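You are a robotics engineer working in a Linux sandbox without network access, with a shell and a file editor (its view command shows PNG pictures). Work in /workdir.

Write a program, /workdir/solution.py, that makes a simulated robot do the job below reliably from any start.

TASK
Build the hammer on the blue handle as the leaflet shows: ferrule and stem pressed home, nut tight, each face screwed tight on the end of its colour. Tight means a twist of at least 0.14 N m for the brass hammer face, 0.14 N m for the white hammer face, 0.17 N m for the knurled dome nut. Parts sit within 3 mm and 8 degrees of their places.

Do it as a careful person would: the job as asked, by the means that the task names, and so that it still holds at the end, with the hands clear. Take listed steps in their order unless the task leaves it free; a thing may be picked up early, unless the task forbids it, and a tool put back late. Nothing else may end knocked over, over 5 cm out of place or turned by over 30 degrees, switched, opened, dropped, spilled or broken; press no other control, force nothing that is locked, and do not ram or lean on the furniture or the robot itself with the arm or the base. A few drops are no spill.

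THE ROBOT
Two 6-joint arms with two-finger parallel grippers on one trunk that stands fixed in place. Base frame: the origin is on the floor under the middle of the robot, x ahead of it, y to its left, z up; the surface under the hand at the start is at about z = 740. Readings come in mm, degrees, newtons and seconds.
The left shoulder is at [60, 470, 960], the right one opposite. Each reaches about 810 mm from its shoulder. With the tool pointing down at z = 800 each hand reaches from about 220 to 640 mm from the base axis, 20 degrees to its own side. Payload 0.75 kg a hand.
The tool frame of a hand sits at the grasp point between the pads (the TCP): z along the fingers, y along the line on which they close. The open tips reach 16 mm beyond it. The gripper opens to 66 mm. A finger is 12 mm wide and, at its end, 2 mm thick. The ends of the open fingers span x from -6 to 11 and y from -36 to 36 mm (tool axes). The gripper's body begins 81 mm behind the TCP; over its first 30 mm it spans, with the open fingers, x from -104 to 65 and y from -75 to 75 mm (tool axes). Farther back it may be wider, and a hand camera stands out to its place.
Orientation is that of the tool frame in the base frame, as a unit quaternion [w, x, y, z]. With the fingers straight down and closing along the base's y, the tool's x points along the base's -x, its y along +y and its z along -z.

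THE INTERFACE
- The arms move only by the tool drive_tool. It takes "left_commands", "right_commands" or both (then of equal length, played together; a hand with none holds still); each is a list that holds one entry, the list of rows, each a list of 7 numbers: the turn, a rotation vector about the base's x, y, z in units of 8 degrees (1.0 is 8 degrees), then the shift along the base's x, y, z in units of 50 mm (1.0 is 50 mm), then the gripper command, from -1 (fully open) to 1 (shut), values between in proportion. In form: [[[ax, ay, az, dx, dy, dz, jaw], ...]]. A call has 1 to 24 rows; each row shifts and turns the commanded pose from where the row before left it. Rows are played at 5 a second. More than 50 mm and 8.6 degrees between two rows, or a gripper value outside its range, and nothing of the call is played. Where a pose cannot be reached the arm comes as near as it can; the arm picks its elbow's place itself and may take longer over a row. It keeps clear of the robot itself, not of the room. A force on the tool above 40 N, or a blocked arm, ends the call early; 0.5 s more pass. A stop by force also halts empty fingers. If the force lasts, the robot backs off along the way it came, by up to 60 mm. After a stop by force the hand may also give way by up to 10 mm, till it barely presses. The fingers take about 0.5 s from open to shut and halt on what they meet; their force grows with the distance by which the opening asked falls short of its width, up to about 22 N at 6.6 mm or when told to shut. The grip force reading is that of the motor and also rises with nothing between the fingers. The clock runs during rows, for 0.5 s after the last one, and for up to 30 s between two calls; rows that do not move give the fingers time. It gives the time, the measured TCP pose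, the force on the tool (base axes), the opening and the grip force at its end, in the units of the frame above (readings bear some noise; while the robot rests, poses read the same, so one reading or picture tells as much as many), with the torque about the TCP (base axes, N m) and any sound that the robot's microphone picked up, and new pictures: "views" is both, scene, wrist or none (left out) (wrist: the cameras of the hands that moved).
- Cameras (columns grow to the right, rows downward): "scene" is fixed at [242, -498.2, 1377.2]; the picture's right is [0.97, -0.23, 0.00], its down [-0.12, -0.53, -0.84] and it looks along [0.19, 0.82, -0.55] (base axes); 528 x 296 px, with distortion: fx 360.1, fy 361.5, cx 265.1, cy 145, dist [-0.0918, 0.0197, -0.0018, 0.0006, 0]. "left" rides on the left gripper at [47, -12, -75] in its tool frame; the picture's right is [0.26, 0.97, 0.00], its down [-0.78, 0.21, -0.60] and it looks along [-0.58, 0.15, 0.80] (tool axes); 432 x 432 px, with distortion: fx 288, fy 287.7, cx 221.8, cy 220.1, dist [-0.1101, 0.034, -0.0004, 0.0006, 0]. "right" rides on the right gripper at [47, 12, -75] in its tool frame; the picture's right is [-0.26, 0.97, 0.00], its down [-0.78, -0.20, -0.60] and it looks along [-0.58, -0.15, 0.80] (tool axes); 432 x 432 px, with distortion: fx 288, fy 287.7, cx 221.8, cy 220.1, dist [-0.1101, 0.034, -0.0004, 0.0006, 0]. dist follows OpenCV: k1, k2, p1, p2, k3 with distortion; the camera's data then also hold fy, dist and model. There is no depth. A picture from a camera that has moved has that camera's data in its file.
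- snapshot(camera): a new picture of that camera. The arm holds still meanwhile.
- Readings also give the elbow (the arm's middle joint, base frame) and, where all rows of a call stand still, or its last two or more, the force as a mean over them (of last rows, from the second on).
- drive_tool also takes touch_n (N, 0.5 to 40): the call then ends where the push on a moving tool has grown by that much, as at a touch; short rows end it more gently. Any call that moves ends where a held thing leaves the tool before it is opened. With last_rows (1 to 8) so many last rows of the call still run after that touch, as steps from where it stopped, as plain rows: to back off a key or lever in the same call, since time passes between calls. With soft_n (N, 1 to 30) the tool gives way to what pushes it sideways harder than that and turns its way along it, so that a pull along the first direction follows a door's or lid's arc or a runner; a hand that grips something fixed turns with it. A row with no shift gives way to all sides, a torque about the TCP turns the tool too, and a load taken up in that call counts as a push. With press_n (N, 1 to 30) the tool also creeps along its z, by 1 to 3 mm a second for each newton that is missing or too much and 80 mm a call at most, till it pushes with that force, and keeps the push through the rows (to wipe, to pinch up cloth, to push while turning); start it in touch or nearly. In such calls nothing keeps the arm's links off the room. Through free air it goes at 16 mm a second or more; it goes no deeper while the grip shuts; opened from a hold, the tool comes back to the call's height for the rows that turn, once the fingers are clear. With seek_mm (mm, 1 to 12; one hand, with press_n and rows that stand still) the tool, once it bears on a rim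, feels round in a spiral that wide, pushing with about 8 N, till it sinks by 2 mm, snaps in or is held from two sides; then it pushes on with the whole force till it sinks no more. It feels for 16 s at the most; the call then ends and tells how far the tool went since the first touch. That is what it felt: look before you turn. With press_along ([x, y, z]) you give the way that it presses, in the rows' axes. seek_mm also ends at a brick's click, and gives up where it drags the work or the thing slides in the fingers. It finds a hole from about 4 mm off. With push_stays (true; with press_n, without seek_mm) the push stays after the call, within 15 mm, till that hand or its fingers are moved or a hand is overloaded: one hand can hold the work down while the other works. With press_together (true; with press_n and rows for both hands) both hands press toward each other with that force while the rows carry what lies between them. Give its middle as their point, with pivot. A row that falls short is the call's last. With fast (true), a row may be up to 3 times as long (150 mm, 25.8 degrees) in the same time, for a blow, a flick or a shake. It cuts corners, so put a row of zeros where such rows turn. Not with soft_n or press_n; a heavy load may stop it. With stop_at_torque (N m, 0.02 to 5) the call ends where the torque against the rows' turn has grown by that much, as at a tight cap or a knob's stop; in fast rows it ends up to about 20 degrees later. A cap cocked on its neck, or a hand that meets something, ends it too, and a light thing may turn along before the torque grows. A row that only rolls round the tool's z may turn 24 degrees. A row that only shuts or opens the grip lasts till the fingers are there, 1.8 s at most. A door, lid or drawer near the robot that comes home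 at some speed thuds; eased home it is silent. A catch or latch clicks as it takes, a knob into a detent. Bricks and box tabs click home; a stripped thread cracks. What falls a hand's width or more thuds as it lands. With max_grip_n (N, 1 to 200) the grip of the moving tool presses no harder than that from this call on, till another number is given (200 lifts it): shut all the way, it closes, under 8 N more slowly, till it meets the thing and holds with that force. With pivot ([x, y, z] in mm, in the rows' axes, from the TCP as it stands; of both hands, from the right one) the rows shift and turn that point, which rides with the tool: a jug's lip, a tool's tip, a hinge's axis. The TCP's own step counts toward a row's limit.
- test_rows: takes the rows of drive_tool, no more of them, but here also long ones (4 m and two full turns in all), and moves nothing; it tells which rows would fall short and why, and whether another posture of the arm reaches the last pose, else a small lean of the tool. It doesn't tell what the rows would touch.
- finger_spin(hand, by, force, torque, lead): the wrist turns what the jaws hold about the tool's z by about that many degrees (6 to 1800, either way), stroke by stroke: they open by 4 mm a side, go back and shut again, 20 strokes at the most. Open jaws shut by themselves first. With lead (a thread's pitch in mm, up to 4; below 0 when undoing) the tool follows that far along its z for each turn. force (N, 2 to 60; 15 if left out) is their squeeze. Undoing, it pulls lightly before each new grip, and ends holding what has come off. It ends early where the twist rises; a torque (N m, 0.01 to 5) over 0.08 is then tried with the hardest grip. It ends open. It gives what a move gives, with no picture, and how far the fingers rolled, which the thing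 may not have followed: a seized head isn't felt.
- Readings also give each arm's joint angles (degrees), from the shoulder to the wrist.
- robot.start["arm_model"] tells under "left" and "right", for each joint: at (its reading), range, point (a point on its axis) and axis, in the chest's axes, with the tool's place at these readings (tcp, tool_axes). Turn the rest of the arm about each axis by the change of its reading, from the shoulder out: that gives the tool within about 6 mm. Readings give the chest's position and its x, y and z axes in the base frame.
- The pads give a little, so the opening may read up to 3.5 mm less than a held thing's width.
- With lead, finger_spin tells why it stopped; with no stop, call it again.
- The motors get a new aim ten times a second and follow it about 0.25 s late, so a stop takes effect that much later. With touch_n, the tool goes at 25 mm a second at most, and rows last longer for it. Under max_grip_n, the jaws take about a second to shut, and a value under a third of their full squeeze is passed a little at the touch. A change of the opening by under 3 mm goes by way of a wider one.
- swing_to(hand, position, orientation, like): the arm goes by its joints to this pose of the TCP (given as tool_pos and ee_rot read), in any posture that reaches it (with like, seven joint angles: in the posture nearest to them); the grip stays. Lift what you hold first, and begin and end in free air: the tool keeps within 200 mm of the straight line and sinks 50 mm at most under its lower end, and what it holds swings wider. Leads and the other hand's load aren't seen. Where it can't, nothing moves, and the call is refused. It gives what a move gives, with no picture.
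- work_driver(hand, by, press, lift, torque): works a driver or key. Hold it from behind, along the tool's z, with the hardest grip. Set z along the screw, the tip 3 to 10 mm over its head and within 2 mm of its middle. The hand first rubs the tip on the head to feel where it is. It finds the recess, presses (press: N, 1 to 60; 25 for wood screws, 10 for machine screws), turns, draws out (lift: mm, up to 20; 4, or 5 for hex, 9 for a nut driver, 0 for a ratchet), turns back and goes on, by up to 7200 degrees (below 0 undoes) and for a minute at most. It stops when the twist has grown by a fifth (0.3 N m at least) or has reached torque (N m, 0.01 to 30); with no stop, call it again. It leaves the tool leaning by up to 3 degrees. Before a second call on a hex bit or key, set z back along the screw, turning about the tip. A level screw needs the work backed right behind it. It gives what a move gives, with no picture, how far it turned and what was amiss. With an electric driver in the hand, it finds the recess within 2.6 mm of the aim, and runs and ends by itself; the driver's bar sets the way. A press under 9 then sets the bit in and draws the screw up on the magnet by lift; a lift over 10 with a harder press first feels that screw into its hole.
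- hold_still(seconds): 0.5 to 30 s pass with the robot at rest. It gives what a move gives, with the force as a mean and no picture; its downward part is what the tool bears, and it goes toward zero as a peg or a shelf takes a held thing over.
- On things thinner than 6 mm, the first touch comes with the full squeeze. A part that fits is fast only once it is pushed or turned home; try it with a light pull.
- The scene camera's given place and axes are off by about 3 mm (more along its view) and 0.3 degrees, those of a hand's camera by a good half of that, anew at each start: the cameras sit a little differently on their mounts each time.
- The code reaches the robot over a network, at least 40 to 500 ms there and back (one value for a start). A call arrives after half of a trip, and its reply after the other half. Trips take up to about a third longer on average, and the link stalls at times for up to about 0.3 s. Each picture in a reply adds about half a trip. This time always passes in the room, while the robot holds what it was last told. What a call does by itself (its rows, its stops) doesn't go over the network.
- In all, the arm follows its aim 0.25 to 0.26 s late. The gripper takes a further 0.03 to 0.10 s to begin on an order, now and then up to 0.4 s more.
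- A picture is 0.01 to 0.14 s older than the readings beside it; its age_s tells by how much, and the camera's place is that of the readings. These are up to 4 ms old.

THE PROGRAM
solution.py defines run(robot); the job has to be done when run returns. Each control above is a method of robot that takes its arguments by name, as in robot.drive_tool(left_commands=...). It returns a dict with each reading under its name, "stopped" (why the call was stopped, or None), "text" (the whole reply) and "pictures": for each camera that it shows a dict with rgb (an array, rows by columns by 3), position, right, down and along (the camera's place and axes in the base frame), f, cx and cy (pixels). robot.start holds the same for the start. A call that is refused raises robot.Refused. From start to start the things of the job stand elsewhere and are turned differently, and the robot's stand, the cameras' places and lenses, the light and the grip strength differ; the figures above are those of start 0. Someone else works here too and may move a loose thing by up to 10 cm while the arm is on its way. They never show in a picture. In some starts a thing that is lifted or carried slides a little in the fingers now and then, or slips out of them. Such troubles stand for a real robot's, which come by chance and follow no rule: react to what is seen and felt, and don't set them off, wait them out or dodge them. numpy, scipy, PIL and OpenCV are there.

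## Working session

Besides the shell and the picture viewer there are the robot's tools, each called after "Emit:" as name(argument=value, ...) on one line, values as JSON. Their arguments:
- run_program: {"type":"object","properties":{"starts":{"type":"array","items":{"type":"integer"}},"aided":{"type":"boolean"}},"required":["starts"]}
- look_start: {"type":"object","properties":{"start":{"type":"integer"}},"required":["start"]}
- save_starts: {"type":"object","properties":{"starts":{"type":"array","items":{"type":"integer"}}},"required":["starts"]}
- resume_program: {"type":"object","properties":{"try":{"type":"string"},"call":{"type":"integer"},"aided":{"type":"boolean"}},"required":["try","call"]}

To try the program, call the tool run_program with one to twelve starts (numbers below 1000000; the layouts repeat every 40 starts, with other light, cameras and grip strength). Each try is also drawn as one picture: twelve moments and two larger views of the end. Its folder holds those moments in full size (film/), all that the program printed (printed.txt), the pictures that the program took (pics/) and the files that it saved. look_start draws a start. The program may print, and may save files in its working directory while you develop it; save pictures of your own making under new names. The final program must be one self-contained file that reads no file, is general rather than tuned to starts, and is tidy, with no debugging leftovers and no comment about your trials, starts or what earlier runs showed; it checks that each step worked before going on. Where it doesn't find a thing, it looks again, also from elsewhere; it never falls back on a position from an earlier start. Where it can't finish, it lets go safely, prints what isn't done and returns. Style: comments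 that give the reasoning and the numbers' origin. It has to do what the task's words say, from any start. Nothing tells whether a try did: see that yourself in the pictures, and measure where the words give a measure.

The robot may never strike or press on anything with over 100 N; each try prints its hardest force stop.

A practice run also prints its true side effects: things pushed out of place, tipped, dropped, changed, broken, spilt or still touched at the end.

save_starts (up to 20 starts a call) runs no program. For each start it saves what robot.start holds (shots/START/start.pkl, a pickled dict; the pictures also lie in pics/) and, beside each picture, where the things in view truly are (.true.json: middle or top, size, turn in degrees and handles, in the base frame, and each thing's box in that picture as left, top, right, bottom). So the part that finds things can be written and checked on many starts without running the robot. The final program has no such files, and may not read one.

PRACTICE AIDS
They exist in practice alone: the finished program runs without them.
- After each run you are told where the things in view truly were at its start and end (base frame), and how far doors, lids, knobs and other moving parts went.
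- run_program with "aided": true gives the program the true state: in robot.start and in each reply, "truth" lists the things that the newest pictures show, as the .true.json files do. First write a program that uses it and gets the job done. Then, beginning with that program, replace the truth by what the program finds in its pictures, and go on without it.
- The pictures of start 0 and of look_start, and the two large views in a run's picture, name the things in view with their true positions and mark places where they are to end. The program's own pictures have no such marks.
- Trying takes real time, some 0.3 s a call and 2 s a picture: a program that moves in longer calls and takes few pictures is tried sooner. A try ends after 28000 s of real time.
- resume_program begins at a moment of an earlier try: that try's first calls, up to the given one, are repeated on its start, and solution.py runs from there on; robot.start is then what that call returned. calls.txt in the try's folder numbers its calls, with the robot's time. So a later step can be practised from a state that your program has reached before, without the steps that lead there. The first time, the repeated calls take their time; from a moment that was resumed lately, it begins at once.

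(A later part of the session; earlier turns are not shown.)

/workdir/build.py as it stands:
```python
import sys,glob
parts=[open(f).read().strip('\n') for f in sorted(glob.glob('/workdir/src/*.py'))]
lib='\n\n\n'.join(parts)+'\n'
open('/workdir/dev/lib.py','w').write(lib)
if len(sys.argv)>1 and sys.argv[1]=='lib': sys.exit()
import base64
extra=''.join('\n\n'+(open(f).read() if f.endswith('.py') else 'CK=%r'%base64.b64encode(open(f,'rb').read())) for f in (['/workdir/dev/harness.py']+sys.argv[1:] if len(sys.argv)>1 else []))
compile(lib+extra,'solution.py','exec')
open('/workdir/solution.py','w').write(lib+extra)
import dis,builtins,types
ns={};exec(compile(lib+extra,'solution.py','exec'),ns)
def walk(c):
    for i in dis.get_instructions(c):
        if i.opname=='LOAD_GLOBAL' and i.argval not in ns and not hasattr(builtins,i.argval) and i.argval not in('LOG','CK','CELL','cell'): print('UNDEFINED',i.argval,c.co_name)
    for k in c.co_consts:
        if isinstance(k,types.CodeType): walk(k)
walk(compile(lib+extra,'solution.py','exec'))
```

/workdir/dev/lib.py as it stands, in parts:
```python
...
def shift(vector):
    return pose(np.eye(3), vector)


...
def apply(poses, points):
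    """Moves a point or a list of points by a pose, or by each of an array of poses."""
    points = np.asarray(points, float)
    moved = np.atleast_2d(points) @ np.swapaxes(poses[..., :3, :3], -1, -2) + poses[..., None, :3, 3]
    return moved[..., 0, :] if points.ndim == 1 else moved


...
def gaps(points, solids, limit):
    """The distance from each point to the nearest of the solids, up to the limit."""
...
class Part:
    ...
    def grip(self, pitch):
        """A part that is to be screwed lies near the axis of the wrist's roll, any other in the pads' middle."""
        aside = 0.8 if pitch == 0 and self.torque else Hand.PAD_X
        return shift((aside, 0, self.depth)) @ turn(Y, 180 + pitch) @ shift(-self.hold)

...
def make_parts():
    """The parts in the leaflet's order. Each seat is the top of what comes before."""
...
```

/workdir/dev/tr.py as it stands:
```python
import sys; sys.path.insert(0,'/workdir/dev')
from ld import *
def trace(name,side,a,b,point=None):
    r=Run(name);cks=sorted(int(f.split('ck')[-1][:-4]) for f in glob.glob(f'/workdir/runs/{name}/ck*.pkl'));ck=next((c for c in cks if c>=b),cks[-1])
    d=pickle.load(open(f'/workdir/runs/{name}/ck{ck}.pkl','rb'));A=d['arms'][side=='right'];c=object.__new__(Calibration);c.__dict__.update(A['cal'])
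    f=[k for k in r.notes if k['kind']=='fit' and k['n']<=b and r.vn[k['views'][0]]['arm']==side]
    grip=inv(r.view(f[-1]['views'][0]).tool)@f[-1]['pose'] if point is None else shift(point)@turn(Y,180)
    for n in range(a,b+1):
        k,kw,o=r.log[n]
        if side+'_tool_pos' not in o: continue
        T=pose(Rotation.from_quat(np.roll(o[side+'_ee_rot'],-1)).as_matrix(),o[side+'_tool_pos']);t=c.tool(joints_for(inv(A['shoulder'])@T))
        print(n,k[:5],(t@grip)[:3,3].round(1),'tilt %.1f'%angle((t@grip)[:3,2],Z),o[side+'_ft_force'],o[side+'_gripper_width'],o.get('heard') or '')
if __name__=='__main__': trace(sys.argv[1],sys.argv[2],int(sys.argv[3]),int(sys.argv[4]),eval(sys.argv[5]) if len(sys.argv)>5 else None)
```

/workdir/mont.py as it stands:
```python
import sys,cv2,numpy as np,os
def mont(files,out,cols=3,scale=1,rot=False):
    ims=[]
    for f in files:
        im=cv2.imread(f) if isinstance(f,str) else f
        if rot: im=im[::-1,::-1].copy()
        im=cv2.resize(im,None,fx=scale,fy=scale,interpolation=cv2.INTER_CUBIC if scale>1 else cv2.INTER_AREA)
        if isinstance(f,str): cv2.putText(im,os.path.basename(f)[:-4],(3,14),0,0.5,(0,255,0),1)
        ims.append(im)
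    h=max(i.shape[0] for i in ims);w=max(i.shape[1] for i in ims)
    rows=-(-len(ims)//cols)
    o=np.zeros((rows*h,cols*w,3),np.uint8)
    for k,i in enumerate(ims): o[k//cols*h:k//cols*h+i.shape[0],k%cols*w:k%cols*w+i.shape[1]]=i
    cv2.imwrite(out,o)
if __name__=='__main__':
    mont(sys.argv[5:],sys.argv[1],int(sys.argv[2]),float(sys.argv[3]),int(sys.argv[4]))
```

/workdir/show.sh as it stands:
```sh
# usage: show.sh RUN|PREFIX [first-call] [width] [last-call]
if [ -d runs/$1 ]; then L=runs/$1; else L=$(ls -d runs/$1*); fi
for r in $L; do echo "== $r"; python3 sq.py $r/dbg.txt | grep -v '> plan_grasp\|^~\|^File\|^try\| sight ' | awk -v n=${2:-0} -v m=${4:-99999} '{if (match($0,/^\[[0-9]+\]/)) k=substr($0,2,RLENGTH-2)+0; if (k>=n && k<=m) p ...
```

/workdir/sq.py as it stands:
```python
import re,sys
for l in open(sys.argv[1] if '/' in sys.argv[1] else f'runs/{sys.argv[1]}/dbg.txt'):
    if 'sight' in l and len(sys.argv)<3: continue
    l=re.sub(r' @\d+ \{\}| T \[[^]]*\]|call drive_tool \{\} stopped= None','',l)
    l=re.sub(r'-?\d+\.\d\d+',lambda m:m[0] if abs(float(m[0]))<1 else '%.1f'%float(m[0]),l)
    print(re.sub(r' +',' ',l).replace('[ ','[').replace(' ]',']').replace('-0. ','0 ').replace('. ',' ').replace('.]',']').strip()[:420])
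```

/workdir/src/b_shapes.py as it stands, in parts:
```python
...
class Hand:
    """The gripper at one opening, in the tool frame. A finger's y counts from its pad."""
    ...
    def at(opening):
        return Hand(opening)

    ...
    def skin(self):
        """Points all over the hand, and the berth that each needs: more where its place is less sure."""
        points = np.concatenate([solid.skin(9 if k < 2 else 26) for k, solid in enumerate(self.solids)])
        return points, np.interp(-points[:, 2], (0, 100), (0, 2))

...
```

```bash
cd /workdir; ls runs | grep 048; ls runs/048_start0 runs/048_start2; for s in 0 36 25 24 28 29 3 16 21 2; do tail -n 1 runs/048_start$s/dbg.txt 2>/dev/null| cut -c1-100; done; free -m; nproc; cat /sys/fs/cgroup/memory.max /sys/fs/cgroup/memory.peak /sys/fs/cgroup/memory.events /sys/fs/cgroup/cpu.max 2>/dev/null; df -h /workdir /tmp; du -sh runs; cat runs/047_start*/printed.txt | grep calls
```

```text
048_start0
048_start15
048_start16
048_start18
048_start2
048_start21
048_start24
048_start25
048_start28
048_start29
048_start3
048_start36
runs/048_start0:
ck126.pkl
ck179.pkl
ck39.pkl
ck66.pkl
ck89.pkl
dbg.txt
pics
printed.txt
solution.py

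runs/048_start2:
ck119.pkl
ck154.pkl
ck38.pkl
ck62.pkl
ck90.pkl
dbg.txt
pics
printed.txt
solution.py
[208] hammer l 255 0.63 [-0.08 -0.37  0.77] [ -2.95  -0.47 202.69] TRUTH head [ -1.   1. 204.] tilt
[116] > press_home left t 295
[184] > press_home right t 398
[156] > put_down right t 361
[159] < plan_grasp 0.9 left pitch 10 open 41
[182] > put_down right t 415
[86] > look_closely t 235
[171]    sight right 171 n 62 sup 0.94 used 1 chg [ 0.1   0.17 -0.19  0.05  0.04  0.02]
[79]    sight left 79 n 69 sup 0.88 used 1 chg [ 0.39 -0.53 -0.03 -0.   -0.01 -0.02]
[196] inhand left at [ 2.28  0.33 13.22] pitch 10.4 w 22.4 52 0.91 centre [ -0.62   0.75 258.32] til
               total        used        free      shared  buff/cache   available
Mem:            3984         343        3631          13         234        3641
Swap:              0           0           0
2
Filesystem      Size  Used Avail Use% Mounted on
/dev/vda        252G  3.5G   78G   5% /
/dev/vda        252G  3.5G   78G   5% /
1.7G	runs
calls 226 real 661 cpu 75
calls 984 real 2628 cpu 133
calls 806 real 2043 cpu 204
calls 88 real 490 cpu 135
calls 268 real 698 cpu 117
calls 178 real 509 cpu 77
calls 292 real 954 cpu 162
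```

```bash
cd /workdir; dmesg 2>/dev/null | grep -i 'killed process' | tail -12 | cut -c1-170; cat runs/048_start0/printed.txt | tail -3; ls -l --time-style=full-iso runs/048_start*/dbg.txt | awk '{print $7,$9}'; ps aux --sort=-rss | head -5 | cut -c1-150; for s in 0 36 25 24 28 29 3 16 21 2; do echo "-- $s"; bash show.sh 048_start$s 0 120 | grep -E 'TROUBLE|DONE|FAILED|heard' | tr '\n' ';' ; echo; done
```

```text
22:56:24.683662791 runs/048_start0/dbg.txt
23:19:23.357051186 runs/048_start15/dbg.txt
22:14:30.727570908 runs/048_start16/dbg.txt
22:59:10.035668834 runs/048_start18/dbg.txt
22:56:23.191662736 runs/048_start2/dbg.txt
22:56:22.687662718 runs/048_start21/dbg.txt
22:56:23.223662738 runs/048_start24/dbg.txt
22:15:40.675573464 runs/048_start25/dbg.txt
22:56:23.839662760 runs/048_start28/dbg.txt
22:56:22.879662725 runs/048_start29/dbg.txt
22:57:31.039665216 runs/048_start3/dbg.txt
22:15:59.527574153 runs/048_start36/dbg.txt
USER       PID %CPU %MEM    VSZ   RSS TTY      STAT START   TIME COMMAND
root         1  0.3  0.3  66108 14164 ?        S<Ll 13:13   1:53 /process_api --firecracker-init --addr 0.0.0.0:2024 --max-ws-buffer-size 32768 --bloc
agent     9284  0.0  0.1   7112  4208 ?        R    23:22   0:00 ps aux --sort=-rss
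agent      444  0.0  0.0   6032  3508 ?        Ss   13:14   0:00 bash /dev/fd/3
-- 0
[39] DONE;[60] heard: snap;[66] DONE ferrule;[83] heard: snap;[89] DONE stem;[126] DONE sleeve;[179] DONE head;
-- 36
[69] DONE;[91] heard: snap;[97] DONE ferrule;[116] heard: snap;
-- 25
[42] DONE;[65] TROUBLE the ferrule does not snap, so it is turned over @ slide_on lower;[115] TROUBLE the ferrule does not go on @ slide_on lower pass_ledge;[125] heard: snap;[131] DONE ferrule;[154] heard: snap;[160] DONE stem;
-- 24
[48] DONE;[91] heard: snap;[97] DONE ferrule;[119] heard: snap;[125] DONE stem;[153] heard: thud, thud;
-- 28
[49] DONE;[75] TROUBLE the ferrule does not snap, so it is turned over @ slide_on lower;[126] heard: snap;[132] DONE ferrule;[153] heard: snap;[159] DONE stem;
-- 29
[42] DONE;[64] heard: snap;[70] DONE ferrule;[96] heard: snap;[103] DONE stem;[163] DONE sleeve;
-- 3
[70] DONE;
-- 16
[49] DONE;[69] heard: snap;[75] DONE ferrule;[104] heard: snap;[111] DONE stem;[138] DONE sleeve;
-- 21
[41] DONE;
-- 2
[38] DONE;[56] heard: snap;[62] DONE ferrule;[84] heard: snap;[90] DONE stem;[119] DONE sleeve;[154] DONE head;
```

```bash
cd /workdir
bash show.sh 048_start18 40 150 125 | grep -v 'plan_grasp' | tail -22; bash show.sh 048_start24 125 150; bash show.sh 048_start15 0 150 | grep -B8 -A6 'TROUBLE' | grep -v checkp
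```

```text
[59] DONE
[59] checkpoint 59
[59] > locate ferrule t 166
[74] match stem 0.73 [166 7 24] 6 e 1.4 t 53/54
[74] > look_closely t 208
[83] match NEAR stem 0.75 [166 7 24] 4 e 1.3 t 53/54
[86] seen ferrule 131 0.66 [0.4 0.7 -0]
[86] > take left ferrule t 271
[92] inhand left at [4.5 0.2 13.4] pitch 11.0 w 26.4 109 0.93 centre [-72.9 251.6 41.0] tilt 9.1 TRUTH ferrule [-73 251 41] tilt 9 yaw -78.0
[92] > bring left t 279
[95] inhand left at [4.7 0.21 13.3] pitch 10.8 w 26.4 108 0.91 centre [-2.8 1.4 174.4] tilt 0.9 TRUTH ferrule [-3 1 174] tilt 1 yaw 148.0
[96] hammer l 167 0.6 [-0.01 0.06 0.02] [0 0.27 203.5] TRUTH head [42 -135 21] t
[102] > pass_ledge left t 311
[105] heard: snap
[106] > press_home left t 411
[112] hammer l 234 0.51 [-0.1 -0.12 -0.21] [-0.66 0.36 203.9] TRUTH head [42 -135 21] t
[112] gap ferrule 0.6 sup 0.63 ang 82 ferrule [0 0 147] tilt 0 yaw 150.0
[112] DONE ferrule
[112] checkpoint 112
[112] > locate stem t 486
[115] seen stem 180 0.85 [0.7 0.9 0.2]
[115] > take left stem t 493
== runs/048_start24
[125] hammer l 309 0.48 [-0.02 -0.01 1.9] [-0.51 0.62 204.2] TRUTH head [42 -135 21] t
[125] gap stem 0.4 sup 0.64 ang 69 stem [0 0 175] tilt 0 yaw 45.0
[125] DONE stem
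[125] checkpoint 125
[125] > locate sleeve t 290
[125] < plan_grasp 8.2 left pitch 135 open 41
[128] seen sleeve 140 0.79 [-0.2 -0.3 0.2]
[128] > take left sleeve t 298
[140] inhand left at [0.46 -0.38 5.2] pitch 132.6 w 19.2 75 0.79 centre [-166.3 205.2 44.5] tilt 94.7 TRUTH sleeve [-166 205 44] tilt 96 yaw -110.0
[140] > hand_over left t 313
[142] inhand left at [0.36 -0.32 4.8] pitch 133.0 w 19.2 91 0.82 centre [-78.5 -39.5 325.1] tilt 70.5 TRUTH sleeve [-78 -40 324] tilt 70 yaw 27.0
[145] seen sleeve 69 0.81 [0 -1.3 -0.6]
[145] > take right sleeve t 324
[153] heard: thud, thud
[156] inhand right at [2.2 0.27 10.1] pitch 0.8 w 0.0 16 0.39 centre [-77.6 -29.1 321.5] tilt 58.5 TRUTH sleeve [-32 159 11] tilt 92 yaw -23.0
[156] > put_down right t 361
[143] seen head 231 0.84 [-0.7 -0.9 0]
[143] > take right head t 340
[153] inhand right at [3.5 -0.02 8.1] pitch 49.5 w 27.5 201 0.72 centre [38.5 -137.4 57.5] tilt 1.0 TRUTH head [39 -136 57] tilt 89 yaw -148.0
[153] > bring right t 354
[155] inhand right at [3.3 -0.06 8.6] pitch 48.9 w 27.5 205 0.71 centre [-1.3 4.1 258.7] tilt 0.1 TRUTH head [-1 4 258] tilt 90 yaw -127.0
[156] hammer r 68 0.72 [0.1 -0.16 0.23] [-0.63 -0.22 202.9] TRUTH head [-1 4 258] tilt
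[161] > pass_ledge right t 365
[163] > pass_ledge right t 369
[168] TROUBLE the head does not go on @ slide_on lower pass_ledge
[169] > bring right t 383
[171] inhand right at [3.2 -0.09 8.8] pitch 48.7 w 27.5 206 0.71 centre [-1.5 0.82 265.3] tilt 1.1 TRUTH head [-1 1 265] tilt 90 yaw 32.0
[172] hammer r 57 0.73 [0.12 -0.13 0.28] [-0.42 -0.42 203.1] TRUTH head [-1 1 264] tilt
[178] > pass_ledge right t 393
[180] > pass_ledge right t 397
[196] TROUBLE the head does not go on @ slide_on lower pass_ledge
[197] > bring right t 579
[199] inhand right at [3.3 -0.06 8.7] pitch 48.6 w 27.5 206 0.7 centre [1.9 -1.2 254.4] tilt 0.6 TRUTH head [2 -1 254] tilt 89 yaw -119.0
[200] hammer r 82 0.76 [0.05 0.01 0.27] [0.06 -0.24 203.3] TRUTH head [2 -1 254] tilt
[206] > pass_ledge right t 589
[209] > pass_ledge right t 594
```

View /workdir/runs/048_start18/film.png

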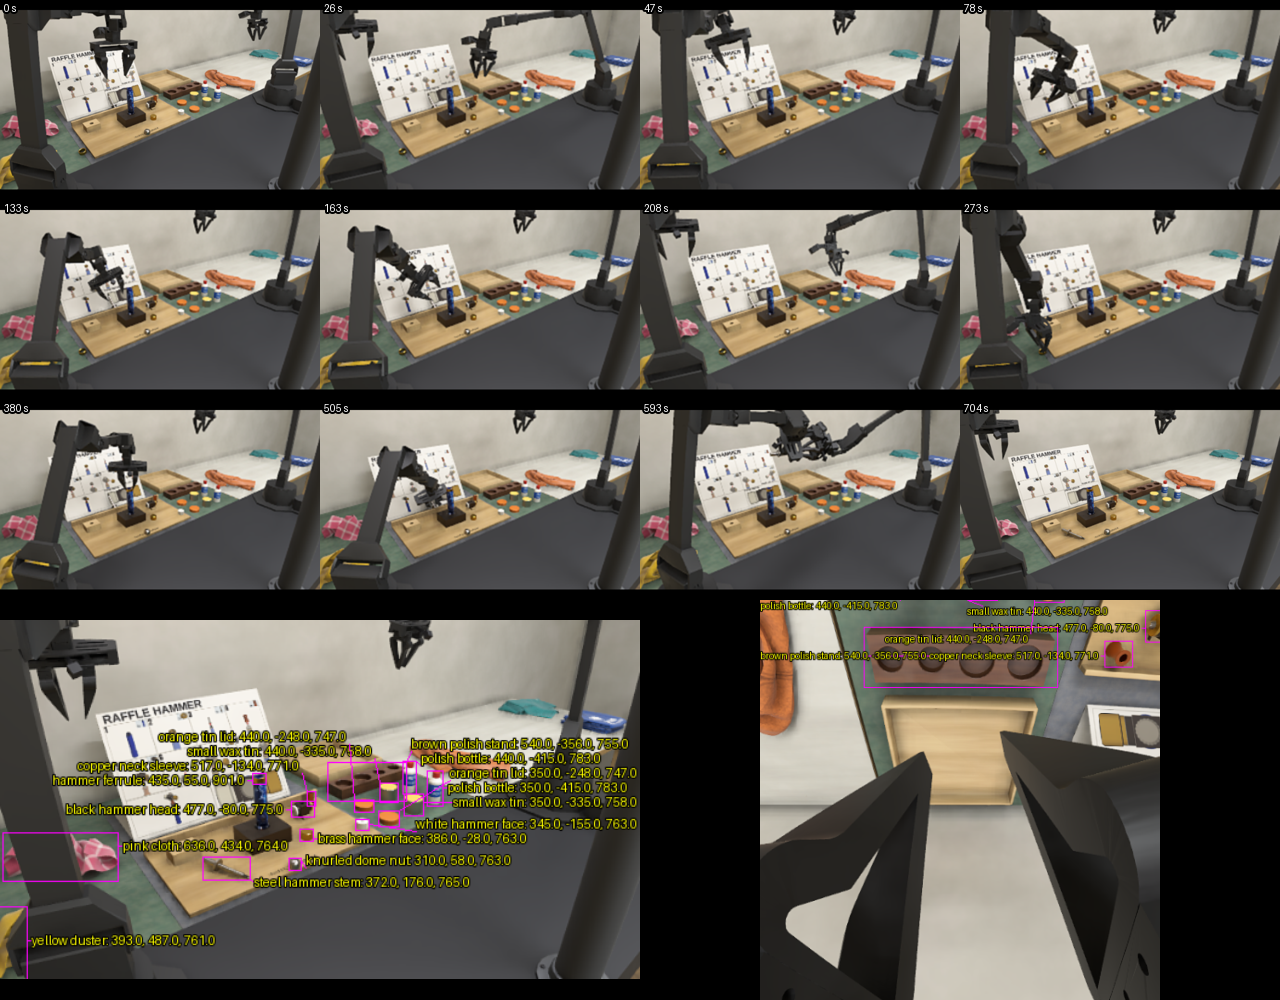

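```bash
cd /workdir; python3 dev/tr.py 048_start15 right 160 168; python3 dev/tr.py 048_start15 right 178 196 | cut -c1-70;  python3 dev/tr.py 048_start15 right 206 216; cat > /tmp/a9.py <<'E'
import sys,time; sys.path.insert(0,'/workdir/dev')
from ld import *
def meeting(part,grip,grips):
    rel=grip@inv(grips);hands=[Hand.at(round(w)) for w in (part.width,part.widest+14)]
    return np.min([gaps(apply(at,a.skin[0]),b.solids,10).min(axis=-1) for a in hands for b in hands for at in (rel,inv(rel))],axis=0)
for p in make_parts():
    if p.name in('head','white face'): continue
    lifts=np.linspace(0,min(p.shape.length-p.hold[2]-4,30),5) if p.name!='nut' else [0,2]
    print(p.name,lifts)
    for pitch in (90,-90,120,-120,150,-150,180):
        print('  ',pitch,[round(float(meeting(p,p.grip(pitch),p.grip(0)@shift(-l*Z)@p.rolls).max()),1) for l in lifts],end=';')
    print()
E
python3 /tmp/a9.py
```

```text
160 drive [ -2.    0.2 229.8] tilt 1.3 [6.9, 6.3, -0.9] 27.5 
161 drive [ -1.6  -0.2 229.9] tilt 1.3 [2.0, 2.6, -1.6] 27.5 
162 drive [ -0.7  -1.4 221.5] tilt 1.5 [-2.4, -2.5, -0.4] 27.5 
163 drive [  0.   -1.2 220.5] tilt 1.4 [3.0, 3.8, 2.1] 27.5 
164 drive [ -0.2  -0.9 211.3] tilt 2.1 [-8.5, -6.8, -1.2] 27.5 
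165 drive [ -0.4  -0.6 210.8] tilt 2.3 [-0.8, -0.6, 0.0] 27.5 
166 drive [ -1.1  -1.  215.5] tilt 2.2 [-6.4, -5.4, 1.0] 27.5 
167 drive [ -1.6  -1.9 208.2] tilt 2.5 [-15.9, -12.5, -5.2] 27.5 
168 drive [ -0.7  -1.  207.9] tilt 2.5 [0.6, 0.6, -0.2] 27.5 
178 drive [ -0.6  -0.4 230.7] tilt 0.1 [4.7, 4.2, 1.5] 27.5 
179 drive [ -0.6  -1.1 222.6] tilt 0.6 [0.0, 0.2, 0.8] 27.5 
180 drive [ -2.   -2.  215.7] tilt 1.4 [-14.8, -12.2, -4.3] 27.5 
181 drive [ -1.3  -0.8 215.9] tilt 1.3 [-12.9, -11.3, -1.3] 27.5 
182 drive [ -0.3  -0.5 215.6] tilt 1.3 [-4.2, -3.8, 0.5] 27.5 
183 drive [  0.2  -0.5 214.3] tilt 1.5 [-7.2, -6.7, -1.4] 27.5 
184 drive [  0.5   0.2 215.3] tilt 1.3 [-0.1, 0.0, 0.5] 27.5 
185 drive [ -1.   -0.7 215.7] tilt 1.4 [2.2, 1.9, 1.8] 27.5 
186 drive [ -1.6  -0.2 215.6] tilt 1.4 [-2.9, -1.6, 0.5] 27.5 
187 drive [  0.   -1.6 216. ] tilt 1.3 [-14.2, -11.9, -3.2] 27.5 
188 drive [ -0.5  -0.8 212.4] tilt 1.7 [-13.1, -10.9, -3.7] 27.5 
189 drive [  0.6  -0.5 215.8] tilt 1.1 [-15.8, -12.3, -3.4] 27.5 
190 drive [  0.1  -2.3 216.2] tilt 1.2 [-2.7, -3.4, -1.0] 27.5 
191 drive [  2.   -0.1 215.7] tilt 0.9 [-5.9, -6.2, -1.4] 27.5 
192 drive [ -2.2  -0.2 215.7] tilt 1.7 [-12.9, -9.3, -2.5] 27.5 
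193 drive [  1.1   1.5 215.3] tilt 1.6 [-9.2, -8.4, -3.3] 27.5 
194 drive [  0.3  -0.9 215.7] tilt 1.5 [-5.4, -4.2, 0.3] 27.5 
195 drive [ -1.6  -2.5 215.8] tilt 1.8 [-5.1, -4.4, -0.6] 27.5 
196 drive [ -1.2   0.  215.8] tilt 1.7 [-12.8, -10.7, 1.9] 27.5 
206 drive [ -0.2  -0.7 237. ] tilt 0.4 [-14.5, -11.9, -6.8] 27.5 
207 drive [  0.1  -0.9 224. ] tilt 0.7 [11.8, 10.4, 0.0] 27.5 
208 drive [ -0.8  -1.3 220.2] tilt 0.8 [-9.2, -8.5, -3.2] 27.5 
209 drive [ -0.9  -1.5 218.7] tilt 1.0 [-11.6, -11.1, -3.9] 27.5 
210 drive [ -0.9  -0.5 209.9] tilt 1.8 [-2.8, -3.3, -1.5] 27.5 
211 drive [ -0.8  -0.  201.4] tilt 2.5 [-4.8, -4.6, -1.5] 27.5 
212 drive [ -1.2  -0.1 192.1] tilt 0.3 [17.7, 14.9, -1.5] 27.5 
213 drive [ -0.3   1.7 191.8] tilt 0.5 [1.0, 0.7, 4.0] 27.5 
214 drive [ -1.3   0.4 192.1] tilt 0.4 [-9.7, -8.7, -4.6] 27.5 
215 drive [ -1.3   2.5 194.3] tilt 0.9 [-1.5, -0.9, -1.3] 41.8 
216 drive [ -1.4 -30.5 229.4] tilt 1.6 [14.6, 11.8, 1.1] 41.8 
ferrule [0.   0.15 0.3  0.45 0.6 ]
   90 [3.8, 3.9, 3.9, 3.9, 4.0];   -90 [5.4, 5.4, 5.4, 5.4, 5.4];   120 [6.9, 7.1, 7.2, 7.4, 7.5];   -120 [8.1, 8.2, 8.3, 8.3, 8.4];   150 [7.3, 7.3, 7.3, 7.2, 7.2];   -150 [8.1, 8.1, 8.1, 8.1, 8.1];   180 [8.5, 8.6, 8.6, 8.7, 8.7];
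stem [ 0.   7.5 15.  22.5 30. ]
   90 [-2.5, -1.5, 1.5, 7.8, 10.0];   -90 [-1.8, -0.4, 2.8, 9.2, 10.0];   120 [-1.1, 0.2, 3.3, 10.0, 10.0];   -120 [-1.2, 0.2, 2.9, 9.5, 10.0];   150 [-1.6, -0.3, 3.1, 10.0, 10.0];   -150 [-1.2, -0.3, 2.9, 9.3, 10.0];   180 [-0.6, -0.1, 4.8, 10.0, 10.0];
sleeve [ 0.   2.5  5.   7.5 10. ]
   90 [-1.6, -1.0, -0.1, 0.7, 1.6];   -90 [0.1, 0.6, 1.5, 1.7, 2.2];   120 [0.2, 1.0, 1.9, 2.6, 2.9];   -120 [1.0, 1.9, 2.1, 2.6, 2.9];   150 [1.3, 1.1, 1.3, 2.1, 2.9];   -150 [1.6, 1.4, 1.2, 2.1, 2.9];   180 [3.2, 3.0, 2.7, 2.8, 3.4];
nut [0, 2]
   90 [2.7, 3.0];   -90 [3.7, 4.1];   120 [4.0, 4.4];   -120 [4.8, 4.7];   150 [4.4, 4.1];   -150 [4.7, 4.9];   180 [4.6, 4.8];
brass face [0.   1.15 2.3  3.45 4.6 ]
   90 [3.7, 4.5, 4.6, 4.6, 4.9];   -90 [5.1, 5.1, 5.1, 5.1, 5.5];   120 [5.0, 5.2, 5.4, 5.4, 5.8];   -120 [5.5, 5.7, 6.0, 5.6, 5.8];   150 [6.1, 6.3, 6.3, 6.2, 6.1];   -150 [6.4, 6.3, 6.2, 6.1, 6.6];   180 [6.4, 6.8, 6.7, 6.7, 6.6];
```

```bash
cd /workdir; python3 build.py dev/x17.py
```

```text
(no output)
```

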